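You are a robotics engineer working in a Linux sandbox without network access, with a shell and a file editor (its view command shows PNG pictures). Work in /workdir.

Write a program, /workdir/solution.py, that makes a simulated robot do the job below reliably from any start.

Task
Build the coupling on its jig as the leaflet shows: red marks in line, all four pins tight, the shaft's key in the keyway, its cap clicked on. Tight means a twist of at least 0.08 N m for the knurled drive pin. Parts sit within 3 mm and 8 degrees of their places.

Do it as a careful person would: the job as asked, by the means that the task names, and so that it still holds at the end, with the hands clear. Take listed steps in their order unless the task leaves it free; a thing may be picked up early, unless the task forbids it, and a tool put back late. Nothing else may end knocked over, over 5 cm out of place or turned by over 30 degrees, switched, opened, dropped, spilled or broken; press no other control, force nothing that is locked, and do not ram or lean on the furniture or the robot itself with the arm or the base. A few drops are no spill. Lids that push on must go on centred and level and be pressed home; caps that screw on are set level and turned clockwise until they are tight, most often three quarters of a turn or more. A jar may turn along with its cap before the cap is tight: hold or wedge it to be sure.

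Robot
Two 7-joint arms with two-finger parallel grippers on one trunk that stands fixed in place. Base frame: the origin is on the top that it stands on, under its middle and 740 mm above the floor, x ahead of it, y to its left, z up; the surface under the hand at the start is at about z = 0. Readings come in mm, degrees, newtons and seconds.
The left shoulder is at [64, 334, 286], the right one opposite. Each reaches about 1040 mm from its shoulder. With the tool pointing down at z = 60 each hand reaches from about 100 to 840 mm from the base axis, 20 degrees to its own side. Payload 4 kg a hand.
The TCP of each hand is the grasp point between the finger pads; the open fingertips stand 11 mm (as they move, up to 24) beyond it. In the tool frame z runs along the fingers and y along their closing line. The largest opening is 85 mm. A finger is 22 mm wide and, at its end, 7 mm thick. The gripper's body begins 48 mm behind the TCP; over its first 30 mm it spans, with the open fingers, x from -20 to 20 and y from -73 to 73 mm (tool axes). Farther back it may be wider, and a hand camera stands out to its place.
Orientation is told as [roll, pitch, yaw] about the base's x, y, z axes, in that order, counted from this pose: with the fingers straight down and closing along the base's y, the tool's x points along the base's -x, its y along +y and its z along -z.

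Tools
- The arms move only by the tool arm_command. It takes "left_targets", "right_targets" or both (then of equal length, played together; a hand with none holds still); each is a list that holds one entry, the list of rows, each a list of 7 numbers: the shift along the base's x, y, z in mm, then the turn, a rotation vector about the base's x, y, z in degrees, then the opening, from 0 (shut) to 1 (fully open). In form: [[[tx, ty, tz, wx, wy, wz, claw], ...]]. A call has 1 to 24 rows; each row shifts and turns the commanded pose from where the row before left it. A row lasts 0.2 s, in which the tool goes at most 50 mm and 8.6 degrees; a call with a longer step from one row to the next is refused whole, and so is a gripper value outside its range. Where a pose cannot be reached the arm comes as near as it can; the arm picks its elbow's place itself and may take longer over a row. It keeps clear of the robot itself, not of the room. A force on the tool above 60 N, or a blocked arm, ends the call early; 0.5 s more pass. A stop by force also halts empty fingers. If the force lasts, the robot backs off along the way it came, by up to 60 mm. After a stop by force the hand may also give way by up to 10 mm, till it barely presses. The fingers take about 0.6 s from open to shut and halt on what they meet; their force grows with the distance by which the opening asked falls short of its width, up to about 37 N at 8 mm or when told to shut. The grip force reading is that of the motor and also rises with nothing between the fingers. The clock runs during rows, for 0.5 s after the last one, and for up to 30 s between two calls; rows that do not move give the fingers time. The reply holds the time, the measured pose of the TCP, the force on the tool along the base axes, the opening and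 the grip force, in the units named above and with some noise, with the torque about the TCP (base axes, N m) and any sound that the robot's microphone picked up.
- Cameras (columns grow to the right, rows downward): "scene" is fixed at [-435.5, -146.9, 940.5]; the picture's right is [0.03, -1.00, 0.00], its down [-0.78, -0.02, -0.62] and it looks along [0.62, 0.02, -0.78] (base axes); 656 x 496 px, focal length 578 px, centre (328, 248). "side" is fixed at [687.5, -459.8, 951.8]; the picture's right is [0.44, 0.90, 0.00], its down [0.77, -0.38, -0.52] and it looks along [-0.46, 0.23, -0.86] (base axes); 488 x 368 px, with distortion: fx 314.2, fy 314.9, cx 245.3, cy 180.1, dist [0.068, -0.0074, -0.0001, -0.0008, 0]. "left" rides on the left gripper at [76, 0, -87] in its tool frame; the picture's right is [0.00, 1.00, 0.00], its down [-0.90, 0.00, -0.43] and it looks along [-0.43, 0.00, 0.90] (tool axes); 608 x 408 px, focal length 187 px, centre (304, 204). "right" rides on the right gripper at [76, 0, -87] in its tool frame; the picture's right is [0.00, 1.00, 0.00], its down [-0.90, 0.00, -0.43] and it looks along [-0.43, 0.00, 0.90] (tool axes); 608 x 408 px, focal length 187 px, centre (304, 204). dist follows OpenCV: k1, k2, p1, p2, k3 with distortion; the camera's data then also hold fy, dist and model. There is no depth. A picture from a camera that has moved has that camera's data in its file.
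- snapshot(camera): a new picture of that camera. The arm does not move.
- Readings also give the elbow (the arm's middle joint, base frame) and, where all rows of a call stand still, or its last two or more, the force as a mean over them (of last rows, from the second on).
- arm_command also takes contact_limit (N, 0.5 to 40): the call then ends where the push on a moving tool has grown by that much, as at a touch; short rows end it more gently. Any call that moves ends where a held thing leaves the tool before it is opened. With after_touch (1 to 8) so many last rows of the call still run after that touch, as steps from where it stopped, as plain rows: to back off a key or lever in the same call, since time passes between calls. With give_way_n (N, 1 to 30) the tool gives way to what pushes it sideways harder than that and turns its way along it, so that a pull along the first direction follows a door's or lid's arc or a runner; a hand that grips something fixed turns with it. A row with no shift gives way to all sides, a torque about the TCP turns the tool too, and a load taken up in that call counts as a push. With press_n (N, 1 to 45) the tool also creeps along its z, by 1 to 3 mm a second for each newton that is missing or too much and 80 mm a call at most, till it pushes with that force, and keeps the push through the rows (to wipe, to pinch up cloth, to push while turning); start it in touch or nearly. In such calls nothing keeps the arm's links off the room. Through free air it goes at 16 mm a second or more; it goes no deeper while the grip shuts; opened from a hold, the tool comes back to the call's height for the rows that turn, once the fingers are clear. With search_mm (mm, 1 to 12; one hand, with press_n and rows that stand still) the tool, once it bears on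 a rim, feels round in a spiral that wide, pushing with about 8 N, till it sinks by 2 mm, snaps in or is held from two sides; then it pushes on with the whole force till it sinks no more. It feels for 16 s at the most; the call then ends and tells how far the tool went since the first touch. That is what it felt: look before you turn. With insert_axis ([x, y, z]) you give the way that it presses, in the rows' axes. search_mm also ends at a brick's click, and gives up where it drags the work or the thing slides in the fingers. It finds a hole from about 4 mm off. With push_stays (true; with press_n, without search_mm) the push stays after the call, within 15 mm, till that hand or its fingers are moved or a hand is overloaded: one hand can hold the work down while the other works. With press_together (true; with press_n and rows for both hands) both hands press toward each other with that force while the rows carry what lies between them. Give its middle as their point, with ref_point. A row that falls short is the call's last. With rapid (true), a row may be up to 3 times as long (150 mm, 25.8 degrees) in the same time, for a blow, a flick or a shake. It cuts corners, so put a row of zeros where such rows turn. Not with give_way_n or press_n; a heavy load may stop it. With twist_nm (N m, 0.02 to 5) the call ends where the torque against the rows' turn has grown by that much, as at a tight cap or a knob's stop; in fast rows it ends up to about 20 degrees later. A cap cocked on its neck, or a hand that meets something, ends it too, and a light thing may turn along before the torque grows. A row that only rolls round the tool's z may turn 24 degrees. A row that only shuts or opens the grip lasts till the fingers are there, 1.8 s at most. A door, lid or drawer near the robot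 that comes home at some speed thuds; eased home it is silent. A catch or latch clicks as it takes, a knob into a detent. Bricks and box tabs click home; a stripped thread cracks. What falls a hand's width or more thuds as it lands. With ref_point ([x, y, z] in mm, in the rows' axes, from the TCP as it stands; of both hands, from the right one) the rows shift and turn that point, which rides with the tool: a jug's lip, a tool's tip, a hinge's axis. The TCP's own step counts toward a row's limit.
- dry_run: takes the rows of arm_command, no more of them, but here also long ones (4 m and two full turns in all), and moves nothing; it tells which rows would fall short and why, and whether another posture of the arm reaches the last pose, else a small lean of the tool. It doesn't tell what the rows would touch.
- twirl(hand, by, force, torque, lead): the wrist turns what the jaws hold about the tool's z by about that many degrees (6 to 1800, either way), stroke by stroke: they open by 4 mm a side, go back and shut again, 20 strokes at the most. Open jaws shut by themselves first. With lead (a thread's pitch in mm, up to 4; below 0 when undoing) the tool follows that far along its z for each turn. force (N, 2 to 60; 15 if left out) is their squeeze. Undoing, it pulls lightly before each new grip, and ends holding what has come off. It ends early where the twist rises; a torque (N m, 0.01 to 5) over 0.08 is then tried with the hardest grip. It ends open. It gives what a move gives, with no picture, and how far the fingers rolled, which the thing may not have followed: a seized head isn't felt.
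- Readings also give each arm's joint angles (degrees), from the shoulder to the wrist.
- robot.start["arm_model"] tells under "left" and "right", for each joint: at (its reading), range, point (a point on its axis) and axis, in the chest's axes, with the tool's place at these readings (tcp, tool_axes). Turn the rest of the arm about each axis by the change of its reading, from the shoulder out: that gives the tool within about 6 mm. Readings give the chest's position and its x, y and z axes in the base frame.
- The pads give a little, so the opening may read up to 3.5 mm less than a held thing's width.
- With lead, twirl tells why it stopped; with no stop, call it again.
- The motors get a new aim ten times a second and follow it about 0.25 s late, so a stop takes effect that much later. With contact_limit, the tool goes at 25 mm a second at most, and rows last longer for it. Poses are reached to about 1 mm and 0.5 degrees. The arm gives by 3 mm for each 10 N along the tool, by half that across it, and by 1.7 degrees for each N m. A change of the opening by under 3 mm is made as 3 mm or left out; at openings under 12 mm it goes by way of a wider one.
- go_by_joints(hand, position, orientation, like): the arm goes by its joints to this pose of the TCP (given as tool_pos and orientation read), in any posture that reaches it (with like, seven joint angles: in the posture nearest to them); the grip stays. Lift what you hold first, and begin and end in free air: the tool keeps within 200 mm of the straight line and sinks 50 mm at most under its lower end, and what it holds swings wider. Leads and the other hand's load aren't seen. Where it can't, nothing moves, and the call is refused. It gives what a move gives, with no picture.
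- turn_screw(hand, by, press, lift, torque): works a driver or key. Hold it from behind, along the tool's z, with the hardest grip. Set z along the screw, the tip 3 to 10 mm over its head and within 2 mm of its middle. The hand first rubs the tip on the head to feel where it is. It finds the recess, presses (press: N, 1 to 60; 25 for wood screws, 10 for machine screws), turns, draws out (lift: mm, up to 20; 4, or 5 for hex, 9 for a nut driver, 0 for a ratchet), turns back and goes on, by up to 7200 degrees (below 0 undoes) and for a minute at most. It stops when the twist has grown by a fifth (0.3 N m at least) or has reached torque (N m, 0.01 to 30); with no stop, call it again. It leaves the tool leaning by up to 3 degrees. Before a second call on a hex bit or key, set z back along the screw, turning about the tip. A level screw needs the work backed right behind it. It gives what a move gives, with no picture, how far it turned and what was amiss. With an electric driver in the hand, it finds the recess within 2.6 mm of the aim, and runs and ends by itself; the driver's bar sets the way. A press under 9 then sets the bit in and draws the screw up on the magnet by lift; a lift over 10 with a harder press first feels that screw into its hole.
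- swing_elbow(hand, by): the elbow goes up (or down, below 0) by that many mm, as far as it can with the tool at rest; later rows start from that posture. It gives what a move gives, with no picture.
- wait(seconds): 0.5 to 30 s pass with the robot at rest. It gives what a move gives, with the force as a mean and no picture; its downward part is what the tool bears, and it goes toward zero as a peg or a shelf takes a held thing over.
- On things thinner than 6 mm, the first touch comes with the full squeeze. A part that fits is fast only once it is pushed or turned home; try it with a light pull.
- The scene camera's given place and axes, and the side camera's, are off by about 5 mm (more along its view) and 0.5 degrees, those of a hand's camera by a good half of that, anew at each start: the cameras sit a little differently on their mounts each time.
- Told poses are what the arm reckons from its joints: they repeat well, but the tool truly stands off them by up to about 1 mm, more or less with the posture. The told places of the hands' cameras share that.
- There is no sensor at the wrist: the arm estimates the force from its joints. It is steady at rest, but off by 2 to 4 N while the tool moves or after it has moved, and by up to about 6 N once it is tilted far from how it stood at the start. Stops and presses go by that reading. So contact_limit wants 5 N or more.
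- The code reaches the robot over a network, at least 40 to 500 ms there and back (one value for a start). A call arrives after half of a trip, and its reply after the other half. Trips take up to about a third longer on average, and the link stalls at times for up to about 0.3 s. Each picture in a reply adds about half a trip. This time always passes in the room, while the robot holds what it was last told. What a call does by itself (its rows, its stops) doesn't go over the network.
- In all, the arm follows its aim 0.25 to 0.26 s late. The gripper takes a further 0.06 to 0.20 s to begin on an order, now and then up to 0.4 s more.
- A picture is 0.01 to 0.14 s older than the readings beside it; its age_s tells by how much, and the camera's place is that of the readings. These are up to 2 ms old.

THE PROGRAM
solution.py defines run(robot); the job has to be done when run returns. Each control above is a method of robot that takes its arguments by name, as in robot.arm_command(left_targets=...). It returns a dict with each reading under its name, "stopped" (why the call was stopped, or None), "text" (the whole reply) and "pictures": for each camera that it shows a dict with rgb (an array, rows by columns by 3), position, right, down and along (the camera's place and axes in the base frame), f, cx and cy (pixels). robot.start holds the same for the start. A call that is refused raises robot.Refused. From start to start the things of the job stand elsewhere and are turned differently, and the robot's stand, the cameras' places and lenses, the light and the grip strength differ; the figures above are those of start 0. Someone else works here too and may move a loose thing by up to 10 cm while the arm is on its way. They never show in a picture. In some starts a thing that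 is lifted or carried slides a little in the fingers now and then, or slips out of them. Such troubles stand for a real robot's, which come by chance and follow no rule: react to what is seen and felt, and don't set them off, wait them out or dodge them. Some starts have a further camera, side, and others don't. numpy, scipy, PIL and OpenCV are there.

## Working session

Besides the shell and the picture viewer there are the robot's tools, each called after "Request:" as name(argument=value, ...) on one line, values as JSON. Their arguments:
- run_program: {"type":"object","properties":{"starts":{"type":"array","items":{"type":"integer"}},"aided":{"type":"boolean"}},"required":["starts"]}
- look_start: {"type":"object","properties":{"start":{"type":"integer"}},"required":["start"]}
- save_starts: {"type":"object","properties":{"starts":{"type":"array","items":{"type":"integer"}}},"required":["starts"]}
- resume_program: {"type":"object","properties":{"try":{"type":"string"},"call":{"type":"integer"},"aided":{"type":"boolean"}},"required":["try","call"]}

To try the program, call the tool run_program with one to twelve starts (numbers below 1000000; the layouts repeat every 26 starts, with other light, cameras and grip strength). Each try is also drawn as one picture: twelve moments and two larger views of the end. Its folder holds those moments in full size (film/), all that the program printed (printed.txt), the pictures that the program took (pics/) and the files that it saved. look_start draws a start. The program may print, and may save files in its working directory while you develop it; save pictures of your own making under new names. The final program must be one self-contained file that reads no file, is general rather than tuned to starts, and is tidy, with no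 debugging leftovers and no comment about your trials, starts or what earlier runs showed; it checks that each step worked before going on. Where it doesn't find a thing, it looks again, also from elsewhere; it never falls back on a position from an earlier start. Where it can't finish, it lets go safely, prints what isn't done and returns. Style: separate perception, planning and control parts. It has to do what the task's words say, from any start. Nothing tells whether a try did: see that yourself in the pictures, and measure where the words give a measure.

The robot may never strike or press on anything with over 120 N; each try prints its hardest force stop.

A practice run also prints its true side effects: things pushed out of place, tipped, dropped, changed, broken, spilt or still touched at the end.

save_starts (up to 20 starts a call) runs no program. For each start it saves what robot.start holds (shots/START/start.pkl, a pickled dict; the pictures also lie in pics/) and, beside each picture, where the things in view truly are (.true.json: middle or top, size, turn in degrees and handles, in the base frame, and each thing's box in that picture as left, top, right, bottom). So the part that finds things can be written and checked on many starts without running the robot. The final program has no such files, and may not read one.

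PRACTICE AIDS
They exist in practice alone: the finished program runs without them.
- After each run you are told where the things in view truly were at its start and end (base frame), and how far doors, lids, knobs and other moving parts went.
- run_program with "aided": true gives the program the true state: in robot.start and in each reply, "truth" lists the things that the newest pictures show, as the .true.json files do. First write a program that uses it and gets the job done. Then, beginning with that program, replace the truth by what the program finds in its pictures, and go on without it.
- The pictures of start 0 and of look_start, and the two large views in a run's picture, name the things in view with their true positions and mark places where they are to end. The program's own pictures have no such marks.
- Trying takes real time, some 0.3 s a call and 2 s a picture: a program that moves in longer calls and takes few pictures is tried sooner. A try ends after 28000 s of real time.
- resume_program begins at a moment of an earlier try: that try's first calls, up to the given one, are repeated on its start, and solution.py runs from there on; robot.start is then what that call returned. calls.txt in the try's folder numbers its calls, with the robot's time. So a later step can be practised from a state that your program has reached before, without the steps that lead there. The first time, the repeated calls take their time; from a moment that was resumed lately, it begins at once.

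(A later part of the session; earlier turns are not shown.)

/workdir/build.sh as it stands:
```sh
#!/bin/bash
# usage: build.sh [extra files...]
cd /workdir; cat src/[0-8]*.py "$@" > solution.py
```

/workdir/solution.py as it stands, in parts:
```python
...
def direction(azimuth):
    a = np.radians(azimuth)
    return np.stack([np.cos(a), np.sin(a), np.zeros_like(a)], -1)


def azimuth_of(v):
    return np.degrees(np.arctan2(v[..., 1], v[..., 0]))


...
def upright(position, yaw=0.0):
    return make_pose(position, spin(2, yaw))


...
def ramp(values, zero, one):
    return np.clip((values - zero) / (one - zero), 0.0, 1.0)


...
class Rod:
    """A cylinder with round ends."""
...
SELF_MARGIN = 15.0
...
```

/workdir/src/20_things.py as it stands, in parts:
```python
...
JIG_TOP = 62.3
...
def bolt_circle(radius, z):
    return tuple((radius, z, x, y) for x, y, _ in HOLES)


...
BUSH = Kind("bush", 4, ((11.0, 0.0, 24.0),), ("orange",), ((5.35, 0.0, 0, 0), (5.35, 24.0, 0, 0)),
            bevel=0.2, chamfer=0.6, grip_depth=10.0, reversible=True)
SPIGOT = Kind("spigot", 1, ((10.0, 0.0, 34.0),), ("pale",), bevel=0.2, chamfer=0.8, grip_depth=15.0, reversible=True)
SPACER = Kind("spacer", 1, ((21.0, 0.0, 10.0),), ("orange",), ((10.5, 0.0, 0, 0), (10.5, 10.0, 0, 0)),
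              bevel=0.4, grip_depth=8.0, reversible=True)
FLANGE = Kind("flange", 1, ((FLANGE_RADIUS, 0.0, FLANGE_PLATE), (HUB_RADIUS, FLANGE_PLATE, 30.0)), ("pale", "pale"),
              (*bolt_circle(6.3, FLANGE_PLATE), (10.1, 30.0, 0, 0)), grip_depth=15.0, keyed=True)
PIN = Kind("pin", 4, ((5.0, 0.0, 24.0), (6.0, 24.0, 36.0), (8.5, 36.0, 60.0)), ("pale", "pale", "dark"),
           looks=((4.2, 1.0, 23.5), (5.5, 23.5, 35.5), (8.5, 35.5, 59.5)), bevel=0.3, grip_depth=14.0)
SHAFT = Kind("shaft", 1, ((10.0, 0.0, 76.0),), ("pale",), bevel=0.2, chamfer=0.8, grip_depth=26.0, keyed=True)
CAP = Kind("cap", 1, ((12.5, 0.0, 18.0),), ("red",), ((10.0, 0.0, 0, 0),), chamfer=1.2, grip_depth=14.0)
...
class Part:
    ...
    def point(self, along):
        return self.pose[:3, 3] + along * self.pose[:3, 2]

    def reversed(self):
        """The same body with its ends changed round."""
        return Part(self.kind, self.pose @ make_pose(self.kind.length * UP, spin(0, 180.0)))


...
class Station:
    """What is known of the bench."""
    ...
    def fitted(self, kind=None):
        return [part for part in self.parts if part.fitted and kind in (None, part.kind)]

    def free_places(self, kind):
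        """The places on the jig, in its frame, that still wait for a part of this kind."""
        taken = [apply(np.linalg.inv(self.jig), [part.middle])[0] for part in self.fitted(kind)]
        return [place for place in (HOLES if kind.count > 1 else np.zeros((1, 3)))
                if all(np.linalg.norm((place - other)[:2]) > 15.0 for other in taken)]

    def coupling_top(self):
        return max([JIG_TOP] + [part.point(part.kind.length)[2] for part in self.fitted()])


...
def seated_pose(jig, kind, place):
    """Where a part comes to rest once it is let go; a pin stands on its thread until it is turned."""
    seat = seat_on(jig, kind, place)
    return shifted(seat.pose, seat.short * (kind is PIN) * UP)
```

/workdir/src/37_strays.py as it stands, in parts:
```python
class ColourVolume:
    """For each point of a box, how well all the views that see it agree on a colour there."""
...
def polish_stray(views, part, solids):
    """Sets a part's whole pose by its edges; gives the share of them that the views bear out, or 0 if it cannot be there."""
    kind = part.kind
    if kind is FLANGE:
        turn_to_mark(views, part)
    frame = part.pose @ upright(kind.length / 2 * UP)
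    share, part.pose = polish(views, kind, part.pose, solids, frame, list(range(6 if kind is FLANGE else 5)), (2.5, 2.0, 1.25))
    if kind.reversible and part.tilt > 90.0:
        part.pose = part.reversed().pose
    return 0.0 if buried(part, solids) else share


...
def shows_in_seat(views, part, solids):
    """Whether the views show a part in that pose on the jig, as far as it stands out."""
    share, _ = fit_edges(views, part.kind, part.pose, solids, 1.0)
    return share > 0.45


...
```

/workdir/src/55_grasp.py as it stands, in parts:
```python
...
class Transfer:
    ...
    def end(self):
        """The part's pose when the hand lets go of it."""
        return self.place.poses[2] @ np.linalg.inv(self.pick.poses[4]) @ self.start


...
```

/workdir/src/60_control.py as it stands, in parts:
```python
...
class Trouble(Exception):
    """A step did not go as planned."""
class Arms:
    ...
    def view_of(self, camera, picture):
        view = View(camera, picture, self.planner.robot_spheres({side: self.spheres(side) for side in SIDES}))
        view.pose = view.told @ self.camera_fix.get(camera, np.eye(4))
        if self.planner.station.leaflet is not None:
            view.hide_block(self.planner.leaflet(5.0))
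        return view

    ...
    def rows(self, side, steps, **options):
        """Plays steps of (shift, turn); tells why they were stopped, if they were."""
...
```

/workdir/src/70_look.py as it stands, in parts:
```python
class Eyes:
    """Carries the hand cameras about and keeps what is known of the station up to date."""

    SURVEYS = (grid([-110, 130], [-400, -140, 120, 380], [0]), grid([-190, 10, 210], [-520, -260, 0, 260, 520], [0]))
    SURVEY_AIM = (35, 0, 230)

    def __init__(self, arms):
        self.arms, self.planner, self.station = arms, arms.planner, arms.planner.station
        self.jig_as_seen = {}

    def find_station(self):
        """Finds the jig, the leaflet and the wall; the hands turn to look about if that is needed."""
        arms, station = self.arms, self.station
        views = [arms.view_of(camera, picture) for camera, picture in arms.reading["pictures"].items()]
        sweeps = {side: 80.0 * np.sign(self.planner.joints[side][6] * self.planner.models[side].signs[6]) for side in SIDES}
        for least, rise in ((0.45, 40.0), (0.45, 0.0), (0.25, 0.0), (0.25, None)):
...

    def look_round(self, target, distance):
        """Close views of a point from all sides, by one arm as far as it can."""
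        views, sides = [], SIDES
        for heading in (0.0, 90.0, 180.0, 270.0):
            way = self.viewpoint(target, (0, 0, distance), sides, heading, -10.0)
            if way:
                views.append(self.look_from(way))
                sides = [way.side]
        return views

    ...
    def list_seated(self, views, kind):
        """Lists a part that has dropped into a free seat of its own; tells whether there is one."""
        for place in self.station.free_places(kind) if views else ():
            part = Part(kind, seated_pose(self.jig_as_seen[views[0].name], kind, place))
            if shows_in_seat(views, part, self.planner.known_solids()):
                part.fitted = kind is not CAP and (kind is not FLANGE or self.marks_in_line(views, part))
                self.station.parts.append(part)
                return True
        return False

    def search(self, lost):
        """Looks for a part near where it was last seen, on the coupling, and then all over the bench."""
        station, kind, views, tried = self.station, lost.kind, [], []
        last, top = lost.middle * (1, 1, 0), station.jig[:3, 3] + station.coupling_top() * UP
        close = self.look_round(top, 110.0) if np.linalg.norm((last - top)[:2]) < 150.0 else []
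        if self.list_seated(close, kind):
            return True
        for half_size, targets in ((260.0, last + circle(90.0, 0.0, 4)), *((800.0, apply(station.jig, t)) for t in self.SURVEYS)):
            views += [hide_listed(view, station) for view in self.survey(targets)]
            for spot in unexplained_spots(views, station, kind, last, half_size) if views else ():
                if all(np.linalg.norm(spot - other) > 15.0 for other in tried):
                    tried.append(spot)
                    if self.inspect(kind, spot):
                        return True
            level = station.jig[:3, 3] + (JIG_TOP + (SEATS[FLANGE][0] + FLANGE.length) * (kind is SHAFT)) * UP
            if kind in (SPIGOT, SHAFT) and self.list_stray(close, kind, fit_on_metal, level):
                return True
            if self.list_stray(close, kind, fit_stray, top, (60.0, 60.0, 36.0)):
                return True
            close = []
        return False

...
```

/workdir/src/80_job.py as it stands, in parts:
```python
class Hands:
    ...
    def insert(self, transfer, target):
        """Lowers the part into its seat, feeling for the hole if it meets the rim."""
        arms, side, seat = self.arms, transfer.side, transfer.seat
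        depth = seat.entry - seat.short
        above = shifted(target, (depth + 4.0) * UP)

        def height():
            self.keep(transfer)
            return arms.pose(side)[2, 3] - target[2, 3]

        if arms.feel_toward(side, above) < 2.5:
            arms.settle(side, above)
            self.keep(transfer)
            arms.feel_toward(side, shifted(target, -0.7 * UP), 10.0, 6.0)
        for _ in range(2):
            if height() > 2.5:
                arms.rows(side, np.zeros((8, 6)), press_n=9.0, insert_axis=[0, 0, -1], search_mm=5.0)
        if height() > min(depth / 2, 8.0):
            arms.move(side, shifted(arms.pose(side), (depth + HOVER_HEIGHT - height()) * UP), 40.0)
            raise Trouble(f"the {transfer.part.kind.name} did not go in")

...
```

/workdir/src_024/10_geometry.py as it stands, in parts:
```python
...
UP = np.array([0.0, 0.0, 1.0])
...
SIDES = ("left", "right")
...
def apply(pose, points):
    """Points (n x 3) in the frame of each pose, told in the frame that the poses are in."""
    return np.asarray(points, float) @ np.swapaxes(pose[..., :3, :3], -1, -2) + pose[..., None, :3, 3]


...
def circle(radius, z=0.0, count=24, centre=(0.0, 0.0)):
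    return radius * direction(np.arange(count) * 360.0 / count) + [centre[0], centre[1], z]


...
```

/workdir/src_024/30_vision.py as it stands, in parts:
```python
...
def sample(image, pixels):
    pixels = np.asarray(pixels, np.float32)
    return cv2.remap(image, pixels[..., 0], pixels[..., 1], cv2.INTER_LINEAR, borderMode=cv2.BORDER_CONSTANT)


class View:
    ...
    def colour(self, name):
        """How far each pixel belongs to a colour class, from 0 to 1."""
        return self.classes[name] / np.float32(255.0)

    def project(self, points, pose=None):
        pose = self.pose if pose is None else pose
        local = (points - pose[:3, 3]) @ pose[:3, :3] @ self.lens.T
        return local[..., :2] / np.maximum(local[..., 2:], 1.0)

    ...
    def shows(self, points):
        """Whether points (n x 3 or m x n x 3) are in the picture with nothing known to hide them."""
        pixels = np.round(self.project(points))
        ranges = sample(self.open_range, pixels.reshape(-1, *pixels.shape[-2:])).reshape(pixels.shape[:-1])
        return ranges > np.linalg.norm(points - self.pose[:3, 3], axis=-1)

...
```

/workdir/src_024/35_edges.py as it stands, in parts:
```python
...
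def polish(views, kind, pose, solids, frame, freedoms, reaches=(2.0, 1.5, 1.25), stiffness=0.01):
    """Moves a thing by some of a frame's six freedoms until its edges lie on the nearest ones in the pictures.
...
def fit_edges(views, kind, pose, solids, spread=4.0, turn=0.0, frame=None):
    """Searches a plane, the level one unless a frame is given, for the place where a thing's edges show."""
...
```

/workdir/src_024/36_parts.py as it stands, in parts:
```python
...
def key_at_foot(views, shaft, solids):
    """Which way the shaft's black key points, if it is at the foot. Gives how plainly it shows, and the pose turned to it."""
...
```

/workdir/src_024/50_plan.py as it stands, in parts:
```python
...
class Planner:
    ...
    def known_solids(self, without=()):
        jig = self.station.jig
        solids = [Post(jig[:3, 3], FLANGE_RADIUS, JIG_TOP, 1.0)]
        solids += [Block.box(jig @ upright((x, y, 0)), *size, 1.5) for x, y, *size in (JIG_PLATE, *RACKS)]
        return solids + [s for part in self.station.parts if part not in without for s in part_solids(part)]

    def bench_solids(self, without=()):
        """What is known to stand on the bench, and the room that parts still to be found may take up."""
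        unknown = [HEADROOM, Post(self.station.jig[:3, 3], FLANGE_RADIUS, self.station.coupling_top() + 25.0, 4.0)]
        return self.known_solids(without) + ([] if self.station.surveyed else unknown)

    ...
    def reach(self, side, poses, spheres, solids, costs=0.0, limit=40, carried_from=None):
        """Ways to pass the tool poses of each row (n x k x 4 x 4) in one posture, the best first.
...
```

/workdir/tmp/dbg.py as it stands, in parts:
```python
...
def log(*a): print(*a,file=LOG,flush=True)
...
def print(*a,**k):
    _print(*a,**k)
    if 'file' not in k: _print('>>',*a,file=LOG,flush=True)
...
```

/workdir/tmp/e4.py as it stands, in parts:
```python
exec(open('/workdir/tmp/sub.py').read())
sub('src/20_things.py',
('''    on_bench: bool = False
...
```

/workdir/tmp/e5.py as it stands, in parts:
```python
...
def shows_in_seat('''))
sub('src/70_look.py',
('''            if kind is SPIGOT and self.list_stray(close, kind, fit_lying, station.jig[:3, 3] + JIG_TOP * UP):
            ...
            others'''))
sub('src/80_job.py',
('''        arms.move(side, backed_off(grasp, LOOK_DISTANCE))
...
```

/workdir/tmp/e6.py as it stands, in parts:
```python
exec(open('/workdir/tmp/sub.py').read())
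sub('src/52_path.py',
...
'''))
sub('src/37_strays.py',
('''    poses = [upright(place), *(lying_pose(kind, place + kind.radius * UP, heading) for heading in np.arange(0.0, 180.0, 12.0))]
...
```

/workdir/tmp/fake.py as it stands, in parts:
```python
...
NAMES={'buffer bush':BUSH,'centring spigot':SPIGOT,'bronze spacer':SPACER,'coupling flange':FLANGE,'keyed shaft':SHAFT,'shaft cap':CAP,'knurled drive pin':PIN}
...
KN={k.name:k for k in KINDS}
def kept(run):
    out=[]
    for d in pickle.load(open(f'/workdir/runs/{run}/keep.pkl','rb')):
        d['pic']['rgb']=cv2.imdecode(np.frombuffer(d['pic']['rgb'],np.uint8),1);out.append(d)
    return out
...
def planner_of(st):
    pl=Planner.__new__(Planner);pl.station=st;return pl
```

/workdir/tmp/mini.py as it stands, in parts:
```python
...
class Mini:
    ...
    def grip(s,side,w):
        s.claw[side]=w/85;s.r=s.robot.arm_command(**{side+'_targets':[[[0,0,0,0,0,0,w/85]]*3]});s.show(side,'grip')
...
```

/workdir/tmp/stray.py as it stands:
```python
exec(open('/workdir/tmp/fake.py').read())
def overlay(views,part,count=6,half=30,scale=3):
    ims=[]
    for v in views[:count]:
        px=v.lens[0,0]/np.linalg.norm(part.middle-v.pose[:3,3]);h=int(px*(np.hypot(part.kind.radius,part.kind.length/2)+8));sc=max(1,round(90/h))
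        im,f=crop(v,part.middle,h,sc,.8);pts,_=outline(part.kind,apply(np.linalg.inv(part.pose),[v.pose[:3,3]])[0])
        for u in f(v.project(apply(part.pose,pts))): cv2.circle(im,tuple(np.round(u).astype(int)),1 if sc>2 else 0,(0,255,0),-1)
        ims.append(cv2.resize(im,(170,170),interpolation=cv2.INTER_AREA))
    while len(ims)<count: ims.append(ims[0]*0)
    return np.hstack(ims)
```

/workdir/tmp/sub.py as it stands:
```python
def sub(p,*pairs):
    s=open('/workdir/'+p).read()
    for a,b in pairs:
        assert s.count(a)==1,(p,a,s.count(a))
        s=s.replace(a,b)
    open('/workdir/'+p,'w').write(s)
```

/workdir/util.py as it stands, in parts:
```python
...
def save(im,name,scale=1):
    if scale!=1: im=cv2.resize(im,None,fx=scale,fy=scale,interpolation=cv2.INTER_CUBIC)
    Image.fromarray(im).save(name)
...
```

```bash
cd /workdir && grep -H "in hand" runs/*/log.txt | python3 -c "
import sys,re
n=0
for l in sys.stdin:
    m=re.search(r'err \[(.*?)\] tilt (\d+)/(\d+)',l)
    if not m: continue
    e=[float(x) for x in m.group(1).split()];n+=1
    if abs(e[2])>2 or (e[0]**2+e[1]**2)**.5>3.5 or int(m.group(3))>3: print(l.strip()[:130])
print(n)
"; grep -h "slid\|slip" runs/*/printed.txt | sort | uniq -c | sort -rn | head -20; ls runs/030_start43; ls runs/030_start43/pics | tail -3
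```

```text
runs/019_start4/log.txt:     in hand err [ 0.1  0.6 -2.8] tilt 0/0 base [ 251.  -218.9] 179.9
runs/019_start7/log.txt:     in hand err [-0.  -0.1 -2.1] tilt 0/1 base [ 250.4 -219.2] 179.9
runs/020_start11/log.txt:     in hand err [ 0.1  0.6 -0.1] tilt 0/180 base [199.7 230.3] 179.8
runs/020_start12/log.txt:     in hand err [-1.2  0.5 -0.5] tilt 0/180 base [ 331.9 -261.2] -135.1
runs/020_start13/log.txt:     in hand err [-0.5 -0.2  0.4] tilt 0/179 base [ 332.  -261.8] -135.1
runs/022_start11/log.txt:     in hand err [-1.1  0.3  4.6] tilt 1/0 yaw 1 base [199.4 230.2] -176.6
runs/023_start11/log.txt:     in hand err [ 0.3  0.1 -2.8] tilt 0/1 base [198.7 230.2] -179.8
runs/023_start15/log.txt:     in hand err [ 0.6 -0.4 -2.2] tilt 0/0 base [ 199.8 -169.5] 179.7
runs/023_start16/log.txt:     in hand err [-1.3  0.8 -0.9] tilt 0/5 base [ 333.5 -263. ] -134.7
runs/023_start17/log.txt:     in hand err [ 1.3 -0.8  4.9] tilt 0/1 base [200.3 129.5] 179.4
runs/023_start17/log.txt:     in hand err [ 0.1  0.7 -2.3] tilt 0/1 base [199.6 129.9] 179.8
runs/023_start17/log.txt:     in hand err [-0.6  3.2 -1.1] tilt 1/10 base [199.6 129.9] 179.8
runs/023_start17/log.txt:     in hand err [-6.1 -3.6 -1. ] tilt 0/30 base [199.6 129.9] 179.8
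runs/023_start22/log.txt:     in hand err [-0.1  0.2  2.2] tilt 0/1 base [151.5 178.7] 178.6
runs/023_start22/log.txt:     in hand err [-0.   0.3 -2.3] tilt 0/0 base [149.7 180.2] 179.9
runs/023_start23/log.txt:     in hand err [-0.7  0.3  2.4] tilt 0/1 base [ 332.3 -262. ] -136.8
runs/023_start23/log.txt:     in hand err [ 1.3 -2.4  0.8] tilt 0/7 base [ 331.2 -260.5] -134.9
runs/023_start23/log.txt:     in hand err [-0.2 -0.3  2.5] tilt 0/1 base [ 331.6 -259.9] -135.8
runs/024_start17/log.txt:     in hand err [-0.2 -1.4 -2.8] tilt 0/2 base [201.3 125.4] 178.5
runs/024_start24/log.txt:     in hand err [-0.1  0.3 -0.2] tilt 0/180 base [249.3 179.2] 179.8
runs/025_start42/log.txt:     in hand err [-0.3 -0.5 -0.1] tilt 0/180 base [ 332.2 -261.6] -134.6
runs/026_start30/log.txt:     in hand err [0.  0.  6.6] tilt 0/0 yaw 2 base [ 250.3 -219.6] 179.9
runs/026_start31/log.txt:     in hand err [-0.1  0.1 -2.1] tilt 0/1 base [ 333.5 -262.7] -134.9
runs/026_start46/log.txt:     in hand err [ 11.3 -19.4 -20.1] tilt 0/81 base [250.7  78.6] 178.8
runs/030_start29/log.txt:     in hand err [ 0.9 -0.1  3.7] tilt 0/1 yaw -1 base [ 332.9 -260.9] -136.6
runs/030_start29/log.txt:     in hand err [-0.4  0.3 -2.1] tilt 0/1 base [ 331.4 -263.9] -137.2
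runs/030_start39/log.txt:     in hand err [-0.1  0.6 -2.8] tilt 0/0 base [ 330.9 -261.4] -134.3
runs/030_start43/log.txt:     in hand err [-14.1  -0.4  18.7] tilt 0/24 yaw 10 base [199.6 131. ] 177.8
454
      3 put in pin 2: the pin slipped out of the hand
      2 put in pin 4: the pin slipped out of the hand
      2 put in pin 1: the pin slipped out of the hand
      1 put on the flange: the flange slipped out of the hand
      1 put on the flange, red marks in line: the flange slipped in the fingers
      1 put in the shaft: the shaft slipped out of the hand
      1 put in the shaft, key in the keyway: the shaft slipped in the fingers
      1 put in pin 1: the pin slipped in the fingers
      1 put in bush 4: the bush slipped out of the hand
      1 put in bush 2: the bush slipped out of the hand
      1 click on the cap: the cap slipped out of the hand
calls.txt
film
film.png
keep.pkl
log.txt
pics
printed.txt
solution.py
state_0.pkl
state_109.pkl
state_140.pkl
state_166.pkl
state_186.pkl
state_213.pkl
state_281.pkl
state_304.pkl
state_370.pkl
state_389.pkl
state_442.pkl
state_479.pkl
state_530.pkl
state_575.pkl
state_620.pkl
state_667.pkl
state_67.pkl
state_705.pkl
state_83.pkl
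state_882.pkl
state_884.pkl
928_right.png
936_right.json
936_right.png
```

```bash
cd /workdir && cat > tmp/t46.py <<'EOF'
exec(open('/workdir/tmp/stray.py').read())
import collections
D=collections.defaultdict(list)
def colour_share(V,kind,pose):
    r=kind.profile[-1][0];inner=max([m[0] for m in kind.mouths if m[1]==kind.length and m[2]==0],default=0.)
    pts=apply(pose,circle((r+inner)/2,kind.length,12))
    s=[(sample(v.colour(kind.colours[-1]),v.project(pts[None]))[0])[v.shows(pts).ravel()] for v in V]
    s=np.concatenate(s)
    return s.mean() if len(s) else np.nan
for run in sorted(glob.glob('runs/030_*')):
    K=[d for d in kept(run.split('/')[1]) if 'post' in d];groups=[]
    for d in K:
        if d['post'][2]=='round' and groups and groups[-1][-1]['post'][2]=='round': groups[-1].append(d)
        else: groups.append([d])
    for g in groups:
        name,pose,how=g[0]['post'];kind=KN[name];V=[view_of(d)[0] for d in g];st=view_of(g[0])[1]
        st.parts=[p for p in st.parts if np.linalg.norm(p.pose[:3,3]-pose[:3,3])>3 or p.kind is not kind];S=planner_of(st).known_solids()
        def rec(tag,kind,pose):
            D[kind.name,how,tag].append((fit_edges(V,kind,pose,S,1.0)[0],colour_share(V,kind,pose),run[-2:],g[0]['n']))
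        ok=any(np.linalg.norm(t['centre']-Part(kind,pose).middle)<4 for t in g[0]['truth'] if NAMES.get(t['name']) is kind)
        rec(ok,kind,pose)
        st2=Station(st.jig,parts=st.parts+[Part(kind,pose,True)]);S=planner_of(st2).known_solids()
        nxt=kind if st2.free_places(kind) else {BUSH:SPIGOT,SPIGOT:SPACER,SPACER:FLANGE,FLANGE:PIN,PIN:SHAFT,SHAFT:CAP,CAP:None}[kind]
        if nxt:
            for pl in st2.free_places(nxt): rec('neg',nxt,seated_pose(st.jig,nxt,pl))
for k in sorted(D,key=str):
    a=np.array([x[:2] for x in D[k]]);print(k,len(a),'edge',np.nanpercentile(a[:,0],[0,50,100]).round(2),'colour',np.nanpercentile(a[:,1],[0,50,100]).round(2))
EOF
./build.sh; time python3 tmp/t46.py
```

```text
('bush', 'one', 'neg') 36 edge [0.   0.35 0.73] colour [0. 0. 0.]
('bush', 'one', True) 24 edge [0.59 0.71 0.81] colour [0.98 1.   1.  ]
('bush', 'round', 'neg') 24 edge [0.19 0.29 0.38] colour [0. 0. 0.]
('bush', 'round', True) 12 edge [0.51 0.63 0.72] colour [0.88 0.97 1.  ]
('cap', 'one', 'neg') 6 edge [0.3  0.36 0.41] colour [0.   0.   0.21]
('cap', 'one', True) 5 edge [0.67 0.75 0.92] colour [1. 1. 1.]
('cap', 'round', 'neg') 6 edge [0.11 0.26 0.31] colour [0.   0.   0.02]
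('flange', 'one', 'neg') 6 edge [0.19 0.19 0.21] colour [0.52 0.65 0.83]
('flange', 'one', True) 6 edge [0.64 0.66 0.71] colour [1. 1. 1.]
('flange', 'round', 'neg') 6 edge [0.15 0.16 0.19] colour [0.59 0.82 0.89]
('pin', 'one', 'neg') 60 edge [0.   0.21 0.56] colour [0. 0. 1.]
('pin', 'one', True) 24 edge [0.24 0.53 0.72] colour [0.18 0.85 1.  ]
('pin', 'round', 'neg') 24 edge [0.12 0.18 0.27] colour [0.   0.03 0.2 ]
('pin', 'round', True) 12 edge [0.48 0.59 0.7 ] colour [0.72 0.81 1.  ]
('shaft', 'one', 'neg') 6 edge [0.   0.02 0.67] colour [0.  0.5 1. ]
('shaft', 'one', False) 1 edge [0.21 0.21 0.21] colour [0.75 0.75 0.75]
('shaft', 'one', True) 5 edge [0.37 0.74 0.77] colour [1. 1. 1.]
('shaft', 'round', False) 1 edge [0.14 0.14 0.14] colour [0.96 0.96 0.96]
('shaft', 'round', True) 5 edge [0.51 0.56 0.62] colour [1. 1. 1.]
('spacer', 'one', 'neg') 6 edge [0.   0.07 0.16] colour [0. 0. 0.]
('spacer', 'one', True) 6 edge [0.59 0.67 0.73] colour [0.85 0.99 1.  ]
('spacer', 'round', 'neg') 6 edge [0.07 0.09 0.1 ] colour [0. 0. 0.]
('spacer', 'round', True) 6 edge [0.7  0.71 0.76] colour [0.73 0.85 0.93]
('spigot', 'one', 'neg') 6 edge [0.22 0.29 0.71] colour [0.31 0.93 1.  ]
('spigot', 'one', True) 6 edge [0.44 0.56 0.77] colour [1. 1. 1.]
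('spigot', 'round', True) 6 edge [0.41 0.47 0.49] colour [1. 1. 1.]
real	1m9.268s
user	1m8.772s
sys	0m0.700s
```

```bash
cd /workdir && python3 - <<'EOF'
s=open('tmp/t46.py').read()
s=s.replace("    for g in groups:\n","    for g in groups:\n        if g[0]['post'][2]!='round' or g[0]['post'][0] not in ('bush','pin','spigot'): continue\n")
s=s.replace("nxt=kind if st2.free_places(kind) else {BUSH:SPIGOT,SPIGOT:SPACER,SPACER:FLANGE,FLANGE:PIN,PIN:SHAFT,SHAFT:CAP,CAP:None}[kind]","nxt={BUSH:SPIGOT,PIN:SHAFT}.get(kind)")
s+='''
K=[d for d in kept('030_start29') if d.get('post',(0,0,0))[0]=='spigot' and d['post'][2]=='round'];V=[view_of(d)[0] for d in K]
Image.fromarray(overlay(V,Part(SPIGOT,K[0]['post'][1]),4)).resize((1360,340)).save('tmp/o.png')
'''
open('tmp/t47.py','w').write(s)
EOF
time python3 tmp/t47.py
```

```text
('bush', 'round', True) 12 edge [0.51 0.63 0.72] colour [0.88 0.97 1.  ]
('pin', 'round', True) 12 edge [0.48 0.59 0.7 ] colour [0.72 0.81 1.  ]
('shaft', 'round', 'neg') 12 edge [0.1  0.16 0.2 ] colour [0.01 0.34 0.51]
('spigot', 'round', 'neg') 12 edge [0.16 0.2  0.26] colour [0.96 0.99 1.  ]
('spigot', 'round', True) 6 edge [0.41 0.47 0.49] colour [1. 1. 1.]
real	0m30.090s
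user	0m29.702s
sys	0m0.578s
```

```bash
cd /workdir && python3 - <<'EOF'
import glob,re
for f in sorted(glob.glob('runs/02[3-9]*/log.txt')+glob.glob('runs/030*/log.txt')):
    L=open(f).read().split('\n');kind=None
    for i,l in enumerate(L):
        if l.startswith('TRANSFER'): kind=l.split()[1]
        if 'in hand' in l:
            zs=[]
            for m in L[i+1:i+14]:
                if 'set_opening' in m or 'STEP' in m or 'go_by' in m or 'wait' in m: break
                r=re.search(r'\[([-\d.]+), ([-\d.]+), ([-\d.]+)\] \[',m.split('}')[-1])
                if r: zs.append((float(r.group(3)),'S' if 'search_mm' in m else ('x' if 'stopped' in m else '')))
            if any(t=='S' for _,t in zs) or (len(zs)>1 and zs[0][1]=='x' and zs[1][1]=='x'): print(f[5:17],kind,l.strip()[8:45],' '.join(f'{z}{t}' for z,t in zs))
EOF
```

```text
023_start11/ bush err [-0.5  0.7 -0. ] tilt 0/0 base [1 104.0 98.5x 98.4x 86.3S
023_start11/ bush err [-0.5  0.7  0.2] tilt 0/0 base [1 106.7 100.4x 100.4x 88.1S
023_start11/ pin err [0.2 0.3 0.4] tilt 0/0 base [199. 142.8 142.7 137.3x 123.3x 110.3S
023_start16/ bush err [-0.7 -0.1  0.3] tilt 0/0 base [  104.8 98.6x 98.5x 86.6S
023_start16/ pin err [-1.3  0.8 -0.9] tilt 0/5 base [  144.5 144.4 137.2x 136.8x 123.0S 156.1
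023_start17/ pin err [ 0.1  0.7 -2.3] tilt 0/1 base [1 148.3 147.6 141.4x 141.7x 95.2S
023_start17/ pin err [-0.6  3.2 -1.1] tilt 1/10 base [ 146.0 146.4 126.8x 126.7x 115.0S
023_start18/ pin err [ 0.1  1.6 -1. ] tilt 0/0 base [  143.2 142.3 136.4x 135.9x 106.6S
023_start21/ bush err [ 0.9 -0.2  1.6] tilt 0/0 base [  103.8 105.2 99.0x 98.0x 86.6S
023_start21/ pin err [-0.8  1.1  0. ] tilt 0/0 base [  146.7 147.3 129.4x 129.4x 112.6S
023_start21/ pin err [ 0.7 -0.5 -0.7] tilt 0/0 base [  143.4 121.7x 121.3x 109.2S
023_start22/ pin err [-0.7 -0.6 -1.4] tilt 0/0 base [1 142.6 113.6x 113.5x 105.9S
023_start23/ pin err [ 1.3 -2.4  0.8] tilt 0/7 base [  142.6 142.6 138.9x 138.7x 113.3S 155.0
024_start17/ pin err [-0.2 -1.4 -2.8] tilt 0/2 base [2 144.4 144.2 123.3x 123.3x 107.5S
024_start17/ pin err [ 0.2  1.6 -1.4] tilt 1/0 base [2 144.1 143.5 121.6x 114.6x 107.2S
024_start2/l shaft err [ 1.3  0.1 -0.3] tilt 0/0 yaw -1  180.7 169.7x 169.9x 153.4S
024_start24/ pin err [-0.3  0.3  0. ] tilt 0/1 base [2 146.7 147.3 126.2x 118.5x 111.7S
024_start25/ pin err [-1.   0.1  0.1] tilt 0/1 base [  147.2 147.2 129.4x 129.5x 117.9S 158.4
024_start25/ pin err [-0.2 -0.7 -1.6] tilt 1/1 base [  143.5 113.7x 113.6x 108.1S
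024_start3/l bush err [-0.  -0.3  0.8] tilt 0/0 base [  104.0 104.7 98.9x 98.1x 87.0S
024_start6/l pin err [-0.5 -0.3 -1.4] tilt 0/0 base [2 142.9 120.8x 113.2x 106.2S
026_start27/ bush err [0.7 0.1 0.3] tilt 0/0 base [199. 104.5 98.5x 98.7x 86.4S
026_start30/ flange err [0.  0.  6.6] tilt 0/0 yaw 2 base 122.0 117.1x 116.9x 117.1S 116.0S 129.8
026_start31/ shaft err [1.3 1.5 0. ] tilt 0/0 yaw -1 bas 180.6 181.1 170.0x 158.6 153.3S
026_start38/ shaft err [1.  1.9 0.5] tilt 0/0 yaw 0 base 181.8 182.7 175.8x 175.4x 155.2S
026_start46/ bush err [0.  0.3 0.1] tilt 0/0 base [249. 104.4 105.7 99.1x 99.0x 86.2S
026_start46/ bush err [-0.3  0.7 -0.9] tilt 1/0 base [2 105.6 99.0x 99.1x 86.3S
026_start46/ pin err [-0.6 -0.5 -1.8] tilt 0/0 base [2 143.4 142.1 119.9x 112.8x 107.2S
030_start29/ bush err [-1.1 -0.9  0. ] tilt 0/1 base [  104.4 98.6x 99.1x 85.8S
030_start29/ flange err [ 0.9 -0.1  3.7] tilt 0/1 yaw -1  121.6 121.5 112.7x 112.7 112.2S
030_start33/ pin err [-1.3  0.8 -1. ] tilt 1/0 base [  143.3 143.2 124.2x 124.1x 107.9S
030_start39/ shaft err [ 0.   1.8 -0.4] tilt 0/0 yaw 4 b 179.7 181.6 171.6x 171.6x 153.8S
030_start43/ bush err [-0.4  0.1 -0.2] tilt 0/0 base [1 104.0 104.8 98.4x 98.3x 85.9S
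030_start43/ shaft err [-14.1  -0.4  18.7] tilt 0/24 yaw 191.9x 190.2x 134.3S
030_start48/ bush err [1.3 0.1 0.2] tilt 0/0 base [150. 106.9 105.5 100.3x 100.4x 88.1S
```

```bash
cd /workdir && cp -r src src_030 && cat > tmp/ed1.py <<'EOF'
exec(open('/workdir/tmp/sub.py').read())
sub('src/37_strays.py',
('''    """Whether the views show a part in that pose on the jig, as far as it stands out."""
    share, _ = fit_edges(views, part.kind, part.pose, solids, 1.0)
    return share > 0.45
''','''    """Whether views from all sides show a part in that pose on the jig: its edges, and the colour of its top."""
    kind = part.kind
    top = apply(part.pose, circle(0.7 * kind.profile[-1][0], kind.length, 12))[None]
    colour = np.concatenate([sample(view.colour(kind.colours[-1]), view.project(top))[view.shows(top)] for view in views])
    return colour.sum() > 0.45 * len(colour) and fit_edges(views, kind, part.pose, solids, 1.0)[0] > 0.33
'''))
sub('src/70_look.py',
('''    def look_round(self, target, distance):
        """Close views of a point from all sides, by one arm as far as it can."""
        views, sides = [], SIDES
''','''    def look_round(self, target, distance, sides=SIDES):
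        """Close views of a point from all sides, by one arm as far as it can."""
        views = []
'''),
('''    def search(self, lost):
''','''    def check_seat(self, side, part):
        """Looks at a part that this arm has just put in its seat; one that does not show there counts as lost."""
        views = self.look_round(self.station.coupling_top(), 110.0, [side])
        if views and not shows_in_seat(views, part, self.planner.known_solids([part])):
            self.station.lost.append(part)
            raise Trouble(f"the {part.kind.name} does not show in its seat")

    def search(self, lost):
'''),
("station.jig[:3, 3] + station.coupling_top() * UP","station.coupling_top()"))
sub('src/20_things.py',
('''        return max([JIG_TOP] + [part.point(part.kind.length)[2] for part in self.fitted()])
''','''        """The point on the jig's axis that is as high as all that is fitted."""
        return self.jig[:3, 3] + max([JIG_TOP] + [part.point(part.kind.length)[2] for part in self.fitted()]) * UP
'''))
sub('src/50_plan.py',("self.station.coupling_top() + 25.0","self.station.coupling_top()[2] + 25.0"))
sub('src/80_job.py',
('''        for _ in range(2):
            if height() > 2.5:
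                arms.rows(side, np.zeros((8, 6)), press_n=9.0, insert_axis=[0, 0, -1], search_mm=5.0)
        if height() > min(depth / 2, 8.0):
''','''        for _ in range(2):
            if 2.5 < height() < depth + 6.0:
                arms.rows(side, np.zeros((8, 6)), press_n=9.0, insert_axis=[0, 0, -1], search_mm=5.0)
        if not -5.0 < height() < min(depth / 2, 8.0):
'''),
('''        self.station.parts.append(part)

    def take_back''','''        self.station.parts.append(part)
        if part.fitted:
            self.eyes.check_seat(side, part)

    def take_back'''))
EOF
python3 tmp/ed1.py; grep -n "coupling_top" src/*; ./build.sh; python3 tmp/names.py; cat src/40_arm.py
```

```text
src/20_things.py:119:    def coupling_top(self):
src/50_plan.py:69:        unknown = [HEADROOM, Post(self.station.jig[:3, 3], FLANGE_RADIUS, self.station.coupling_top()[2] + 25.0, 4.0)]
src/70_look.py:129:        views = self.look_round(self.station.coupling_top(), 110.0, [side])
src/70_look.py:137:        last, top = lost.middle * (1, 1, 0), station.coupling_top()
undefined {}
unused []
long [484, 787, 871, 1305, 1509, 1559, 1854]

# ======================================================================================
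# Planning: the robot's shape and kinematics, obstacles, paths and grasps
# ======================================================================================

FINGER_HALF_WIDTH = 11.0
FULL_OPENING = 85.0


def fingertip_reach(opening):
    """How far the fingertips stand beyond the TCP; the fingers ride on parallel links."""
    return np.sqrt(56.8 ** 2 - (opening / 2 - 5.5) ** 2) - 32.2


def hand_spheres(opening):
    """Spheres (x, y, z, radius) in the tool frame that cover the hand and the wrist."""
    tip, jaw = fingertip_reach(opening), opening / 2
    spheres = [(0, 0, -112, 40), (0, 0, -150, 41), (0, 0, -190, 39), (0, 0, -230, 39), (0, 0, -270, 44),
               (84, 0, -103, 24), (55, 0, -118, 12), (-45, 0, -92, 20), (-45, 0, -117, 20)]
    for s in (-1, 1):
        spheres += [(x, s * (jaw + y), tip - 1, 1) for x in (-10, -3.5, 3.5, 10) for y in (1, 6)]
        spheres += [(x, s * (jaw + 3.5), tip - back, 3.8) for x in (-7.5, 0, 7.5) for back in (5, 12, 19)]
        spheres += [(x, s * (jaw + 5.5), tip - back, 5.5) for x in (-5.5, 5.5) for back in (27, 35)]
        spheres += [(0, s * (jaw + 16), tip - 52, 15), (0, s * (jaw / 2 + 36), tip / 2 - 62, 17),
                    (0, s * 55, -75, 19), (0, s * 18, -70, 22), (62, s * 24, -152, 26)]
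    return np.array(spheres, float)


class Block:
    """A convex obstacle, given by its faces as (outward normal, offset) in the frame of a pose."""

    def __init__(self, pose, faces, margin):
        faces = np.array(faces, float)
        self.normals = faces[:, :3] @ pose[:3, :3].T
        self.offsets = faces[:, 3] + self.normals @ pose[:3, 3] + margin

    @classmethod
    def box(cls, pose, length, width, height, margin):
        return cls(pose, [(1, 0, 0, length / 2), (-1, 0, 0, length / 2), (0, 1, 0, width / 2),
                          (0, -1, 0, width / 2), (0, 0, 1, height)], margin)

    def gap(self, points):
        return (points @ self.normals.T - self.offsets).max(-1)


class Post:
    """An upright cylinder."""

    def __init__(self, centre, radius, top, margin):
        self.centre, self.radius, self.top = np.array(centre[:2], float), radius + margin, top + margin

    def gap(self, points):
        side = np.hypot(points[..., 0] - self.centre[0], points[..., 1] - self.centre[1]) - self.radius
        above = points[..., 2] - self.top
        return np.where((side > 0) & (above > 0), np.hypot(side, above), np.maximum(side, above))


def segment_gap(points, a, b):
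    along = b - a
    t = ((points - a) * along).sum(-1) / np.maximum((along * along).sum(-1), 1e-9)
    return np.linalg.norm(points - a - np.clip(t, 0, 1)[..., None] * along, axis=-1)


class Rod:
    """A cylinder with round ends."""

    def __init__(self, a, b, radius, margin):
        self.a, self.b, self.radius = np.array(a, float), np.array(b, float), radius + margin

    def gap(self, points):
        return segment_gap(points, self.a, self.b) - self.radius


def each_gap(solids, centres, radii, cap):
    """For each solid its smallest gap, up to the cap, to each set of spheres (... x n x 3)."""
    gaps = np.full((len(solids), *centres.shape[:-2]), float(cap))
    middle = centres.mean(-2)
    extent = (np.linalg.norm(centres - middle[..., None, :], axis=-1) + radii).max(-1)
    for gap, solid in zip(gaps, solids):
        near = solid.gap(middle) - extent < cap
        if near.any():
            gap[near] = np.minimum(cap, (solid.gap(centres[near]) - radii).min(-1))
    return gaps


def least_gap(solids, centres, radii, cap=40.0):
    return each_gap(solids, centres, radii, cap).min(0, initial=cap)


FLOOR = Block(np.eye(4), [(0, 0, 1, 0)], 0.5)
HEADROOM = Block(np.eye(4), [(0, 0, 1, SHAFT.length)], 4.0)  # no loose part stands higher
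SELF_MARGIN = 15.0
MAST = [Post((0, 0), 52, 50, 8.0),
        Block.box(upright((-12, 0, 0)), 190, 68, 114, SELF_MARGIN),
        Rod((0, 0, 110), (-150, 0, 680), 24, SELF_MARGIN),
        Rod((-150, 0, 700), (-150, 0, 900), 100, SELF_MARGIN)]


class ArmModel:
    """Kinematics and rough shape of one arm; all methods take many postures at once."""

    JOINT_AXES = (2, 1, 2, 1, 2, 1, 2)
    # Links as (joints before it, both ends as (sideways, up) in the stretched arm, radius).
    LINKS = ((0, (0, 0), (0, 200), 47), (1, (-22, 286), (32, 286), 50), (2, (32, 300), (12, 470), 46),
             (3, (12, 470), (32, 690), 46), (3, (-22, 706), (32, 706), 50), (4, (-20, 720), (0, 880), 42),
             (5, (0, 880), (-15, 1010), 37), (5, (-20, 1021), (20, 1021), 40))

    def __init__(self, start, side):
        model = start["arm_model"][side]
        chest = make_pose(start["chest position"], np.array(start["chest axes"], float).T)
        carry, self.points, self.signs = chest, [], []
        for axis, point, at, index in zip(model["axis"], model["point"], model["at"], self.JOINT_AXES):
            self.points.append(apply(carry, [point])[0])
            self.signs.append(np.sign((carry[:3, :3] @ axis)[index]))
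            back = Rotation.from_rotvec(-at * unit(axis), degrees=True).as_matrix()
            carry = carry @ make_pose(point - back @ point, back)
        self.points, self.signs = np.array(self.points), np.array(self.signs)
        self.tool = carry @ make_pose(model["tcp"], np.array(model["tool_axes"], float).T)
        self.tool[:3, :3] = np.round(self.tool[:3, :3])
        self.low, self.high = np.array(model["range"], float).T
        self.base = np.array([*self.points[0, :2], 0.0])
        self.shoulder = self.base + UP * self.points[1, 2]
        self.upper, self.fore, self.hand = np.diff([*self.points[[1, 3, 5], 2], self.tool[2, 3]])
        outward = np.sign(self.points[2, 1] - self.points[0, 1])
        self.link_ends = np.array([[self.base + (0, outward * y, z) for y, z in ends] for _, *ends, _ in self.LINKS])
        self.link_radii = np.array([link[3] for link in self.LINKS], float)

    def frames(self, joints):
        """How each link, from the base out, is moved from its place in the stretched arm."""
        frames = [np.broadcast_to(np.eye(4), joints.shape[:-1] + (4, 4))]
        for k, index in enumerate(self.JOINT_AXES):
            turn = spin(index, self.signs[k] * joints[..., k])
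            frames.append(frames[-1] @ make_pose(self.points[k] - turn @ self.points[k], turn))
        return frames

    def forward(self, joints):
        return self.frames(joints)[-1] @ self.tool

    def links(self, frames):
        return np.stack([apply(frames[link[0]], ends) for link, ends in zip(self.LINKS, self.link_ends)], -3)

    def joint_room(self, joints):
        return np.minimum(joints - self.low, self.high - joints).min(-1)

    def inverse(self, poses, swivel, shoulder_flip, wrist_flip):
        """Joint angles for tool poses with the elbow swung by swivel, and whether they reach them."""
        aim = poses[..., :3, 3] - self.hand * poses[..., :3, 2]
        for _ in range(4):
            joints = self._inverse_without_offsets(aim, poses[..., :3, :3], swivel, shoulder_flip, wrist_flip)
            miss = poses[..., :3, 3] - self.forward(joints)[..., :3, 3]
            aim = aim + miss
        return joints, np.linalg.norm(miss, axis=-1) < 1.5

    def _inverse_without_offsets(self, wrist, axes, swivel, shoulder_flip, wrist_flip):
        span = np.linalg.norm(wrist - self.shoulder, axis=-1, keepdims=True)
        out = (wrist - self.shoulder) / span
        span = np.clip(span, self.upper - self.fore + 1, self.upper + self.fore - 1)
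        along = (self.upper ** 2 - self.fore ** 2 + span ** 2) / (2 * span)
        high = unit(UP - out * out[..., 2:])
        swivel = np.radians(swivel)[..., None]
        upper = along * out + np.sqrt(self.upper ** 2 - along ** 2) * (
            np.cos(swivel) * high + np.sin(swivel) * np.cross(out, high))
        fore = unit(span * out - upper)
        a1 = azimuth_of(upper) + 180.0 * shoulder_flip
        a2 = np.degrees(np.arccos(np.clip(upper[..., 2] / self.upper, -1, 1))) * (1 - 2 * shoulder_flip)
        frame = spin(2, a1) @ spin(1, a2)
        local = np.einsum("...ji,...j->...i", frame, fore)
        a3, a4 = azimuth_of(local), np.degrees(np.arccos(np.clip(local[..., 2], -1, 1)))
        rest = np.swapaxes(frame @ spin(2, a3) @ spin(1, a4), -1, -2) @ axes @ self.tool[:3, :3].T
        a5 = azimuth_of(rest[..., 2]) + 180.0 * wrist_flip
        a6 = np.degrees(np.arccos(np.clip(rest[..., 2, 2], -1, 1))) * (1 - 2 * wrist_flip)
        a7 = np.degrees(np.arctan2(rest[..., 2, 1], -rest[..., 2, 0])) + 180.0 * wrist_flip
        return wrap(np.stack([a1, a2, a3, a4, a5, a6, a7], -1) * self.signs)

    def follow(self, joints, poses):
        """The postures that the arm passes as its tool goes to the poses with least joint motion."""
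        for _ in range(5):
            frames = self.frames(joints)
            tool = frames[-1] @ self.tool
            axes = np.stack([s * f[..., :3, i] for f, i, s in zip(frames, self.JOINT_AXES, self.signs)], -2)
            pivots = np.stack([apply(f, [p])[..., 0, :] for f, p in zip(frames, self.points)], -2)
            jacobian = np.concatenate([np.cross(axes, tool[..., None, :3, 3] - pivots) / 300.0, axes], -1)
            turn = 0.5 * np.cross(tool[..., :3, :3], poses[..., :3, :3], axis=-2).sum(-1)
            miss = np.concatenate([(poses[..., :3, 3] - tool[..., :3, 3]) / 300.0, turn], -1)
            normal = np.swapaxes(jacobian, -1, -2) @ jacobian + 1e-4 * np.eye(6)
            joints = joints + np.degrees(jacobian @ np.linalg.solve(normal, miss[..., None]))[..., 0]
        return joints, np.linalg.norm(miss, axis=-1) < 0.003
```

```bash
cd /workdir && awk 'length>125{print FILENAME":"FNR": "length" "$0}' src/*.py
```

```text
src/20_things.py:50: 129 JIG = Kind("jig", 1, ((FLANGE_RADIUS, JIG_TOP - 0.5, JIG_TOP),), ("pale",), (*bolt_circle(11.6, JIG_TOP), (10.4, JIG_TOP, 0, 0)))
src/35_edges.py:14: 136             feet = (radius - kind.bevel / 2) * direction(azimuth_of(eye) + np.degrees(np.arccos(radius / distance)) * np.array([-1, 1]))
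src/36_parts.py:85: 126     """Which way the shaft's black key points, if it is at the foot. Gives how plainly it shows, and the pose turned to it."""
src/36_parts.py:109: 128     plainness, pose = max((key_at_foot(views, end.pose, solids) for end in (shaft, shaft.reversed())), key=lambda pair: pair[0])
src/37_strays.py:52: 136         probes += [(colour, points - kind.length / 2 * UP, sign * share / len(points)) for points, sign in ((inside, 1), (outside, -1))]
src/37_strays.py:59: 127     volume = ColourVolume(views, set(kind.colours), solids, place, np.add(reach, np.hypot(kind.radius, kind.length / 2) + 6.0))
src/37_strays.py:113: 127     share, part.pose = polish(views, kind, part.pose, solids, frame, list(range(6 if kind is FLANGE else 5)), (2.5, 2.0, 1.25))
src/37_strays.py:136: 141     shares = [sample(view.colour(colour), view.project(apply(part.pose, [circle(0.4 * radius, z, 6) for z in np.linspace(z0, z1, 7)[1:-1]])))
src/50_plan.py:7: 130     return [Post(part.middle, r, max(part.point(z0)[2], part.point(z1)[2]) + r * rise, margin) for r, z0, z1 in part.kind.profile]
src/50_plan.py:77: 126         return rods + [Rod(wrist, palm, 55, SELF_MARGIN), Rod(palm, left, 60, SELF_MARGIN), Rod(palm, right, 60, SELF_MARGIN),
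src/52_path.py:4: 132     """Finds straight joint moves that lead an arm to a posture. A load is kept low and away from the jig where that can be done."""
src/55_grasp.py:78: 131         grips += [Grip(level @ pad_poses((along, 0, 0), reach, width, [heading], lean), width, place_cost + cost, place_cost < 1.5)
src/55_grasp.py:128: 132             costs = 4.0 * ramp(np.abs(grip.poses[:, :3, 1] @ part.pose[:3, 0]), 0.25, 0.7) * (part.kind is SHAFT and not part.lying)
src/55_grasp.py:132: 128             self.known_picks[key] = self.planner.reach(side, poses, spheres, self.planner.bench_solids([part]), costs, limit=60)
src/70_look.py:43: 135         for turn, distance, lean in ((-135, 85, 0), (-45, 85, 0), (0, 85, 45), (0, 220, 0), (45, 85, 0), (135, 85, 0), (135, 85, -30)):
src/70_look.py:141: 130         for half_size, targets in ((260.0, last + circle(90.0, 0.0, 4)), *((800.0, apply(station.jig, t)) for t in self.SURVEYS)):
```

```bash
cd /workdir && cat > tmp/ed2.py <<'EOF'
exec(open('/workdir/tmp/sub.py').read())
sub('src/20_things.py',('''("pale",), (*bolt_circle(11.6, JIG_TOP), (10.4, JIG_TOP, 0, 0)))''','''("pale",),
           (*bolt_circle(11.6, JIG_TOP), (10.4, JIG_TOP, 0, 0)))'''))
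sub('src/35_edges.py',('''            feet = (radius - kind.bevel / 2) * direction(azimuth_of(eye) + np.degrees(np.arccos(radius / distance)) * np.array([-1, 1]))
''','''            aside = np.degrees(np.arccos(radius / distance)) * np.array([-1, 1])
            feet = (radius - kind.bevel / 2) * direction(azimuth_of(eye) + aside)
'''))
sub('src/36_parts.py',('''"""Which way the shaft's black key points, if it is at the foot. Gives how plainly it shows, and the pose turned to it."""''',
'''"""Looks for the shaft's black key at its foot. Gives how plainly it shows, and the pose turned to it."""'''),
('''    plainness, pose = max((key_at_foot(views, end.pose, solids) for end in (shaft, shaft.reversed())), key=lambda pair: pair[0])
''','''    ends = [key_at_foot(views, end.pose, solids) for end in (shaft, shaft.reversed())]
    plainness, pose = max(ends, key=lambda pair: pair[0])
'''))
sub('src/37_strays.py',('''        probes += [(colour, points - kind.length / 2 * UP, sign * share / len(points)) for points, sign in ((inside, 1), (outside, -1))]
''','''        probes += [(colour, points - kind.length / 2 * UP, sign * share / len(points))
                   for points, sign in ((inside, 1), (outside, -1))]
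'''),
('''    volume = ColourVolume(views, set(kind.colours), solids, place, np.add(reach, np.hypot(kind.radius, kind.length / 2) + 6.0))
''','''    half_size = np.add(reach, np.hypot(kind.radius, kind.length / 2) + 6.0)
    volume = ColourVolume(views, set(kind.colours), solids, place, half_size)
'''),
('''    frame = part.pose @ upright(kind.length / 2 * UP)
    share, part.pose = polish(views, kind, part.pose, solids, frame, list(range(6 if kind is FLANGE else 5)), (2.5, 2.0, 1.25))
''','''    frame, freedoms = part.pose @ upright(kind.length / 2 * UP), list(range(6 if kind is FLANGE else 5))
    share, part.pose = polish(views, kind, part.pose, solids, frame, freedoms, (2.5, 2.0, 1.25))
'''),
('''    shares = [sample(view.colour(colour), view.project(apply(part.pose, [circle(0.4 * radius, z, 6) for z in np.linspace(z0, z1, 7)[1:-1]])))
              for (radius, z0, z1), colour in zip(part.kind.profile, part.kind.colours)]
''','''    shares = []
    for (radius, z0, z1), colour in zip(part.kind.profile, part.kind.colours):
        core = [circle(0.4 * radius, z, 6) for z in np.linspace(z0, z1, 7)[1:-1]]
        shares.append(sample(view.colour(colour), view.project(apply(part.pose, core))))
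'''))
sub('src/50_plan.py',('''r * rise, margin) for r, z0, z1 in part.kind.profile]''','''r * rise, margin)
            for r, z0, z1 in part.kind.profile]'''),
('''        return rods + [Rod(wrist, palm, 55, SELF_MARGIN), Rod(palm, left, 60, SELF_MARGIN), Rod(palm, right, 60, SELF_MARGIN),
                       Rod(palm, palm, 90, SELF_MARGIN)]
''','''        return rods + [Rod(palm, end, r, SELF_MARGIN) for end, r in ((wrist, 55), (left, 60), (right, 60), (palm, 90))]
'''))
sub('src/52_path.py',('''"""Finds straight joint moves that lead an arm to a posture. A load is kept low and away from the jig where that can be done."""''',
'''"""Finds straight joint moves that lead an arm to a posture, with a load kept low and clear of the jig."""'''))
sub('src/55_grasp.py',('''width, [heading], lean), width, place_cost + cost, place_cost < 1.5)
                  for cost, heading, lean in stances]''','''width, [heading], lean), width, place_cost + cost,
                       firm=place_cost < 1.5) for cost, heading, lean in stances]'''),
('''            costs = 4.0 * ramp(np.abs(grip.poses[:, :3, 1] @ part.pose[:3, 0]), 0.25, 0.7) * (part.kind is SHAFT and not part.lying)
''','''            on_key = ramp(np.abs(grip.poses[:, :3, 1] @ part.pose[:3, 0]), 0.25, 0.7)
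            costs = 4.0 * on_key * (part.kind is SHAFT and not part.lying)
'''),
('''            self.known_picks[key] = self.planner.reach(side, poses, spheres, self.planner.bench_solids([part]), costs, limit=60)
''','''            solids = self.planner.bench_solids([part])
            self.known_picks[key] = self.planner.reach(side, poses, spheres, solids, costs, limit=60)
'''))
sub('src/70_look.py',('''    SURVEY_AIM = (35, 0, 230)
''','''    SURVEY_AIM = (35, 0, 230)
    # Views of the jig as (turn about it, distance, lean).
    ROUND_TRIP = ((-135, 85, 0), (-45, 85, 0), (0, 85, 45), (0, 220, 0), (45, 85, 0), (135, 85, 0), (135, 85, -30))
'''),
('''in ((-135, 85, 0), (-45, 85, 0), (0, 85, 45), (0, 220, 0), (45, 85, 0), (135, 85, 0), (135, 85, -30)):''','in self.ROUND_TRIP:'),
('''        for half_size, targets in ((260.0, last + circle(90.0, 0.0, 4)), *((800.0, apply(station.jig, t)) for t in self.SURVEYS)):
''','''        rounds = [(260.0, last + circle(90.0, 0.0, 4)), *((800.0, apply(station.jig, t)) for t in self.SURVEYS)]
        for half_size, targets in rounds:
'''))
EOF
python3 tmp/ed2.py; awk 'length>120{n++} END{print n}' src/*.py; ./build.sh; python3 tmp/names.py; cat > tmp/seatlog.py <<'EOF'
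EOF
./build.sh tmp/dbg.py; python3 -c "import ast;ast.parse(open('solution.py').read())"
```

```text
21
undefined {}
unused []
long []
```

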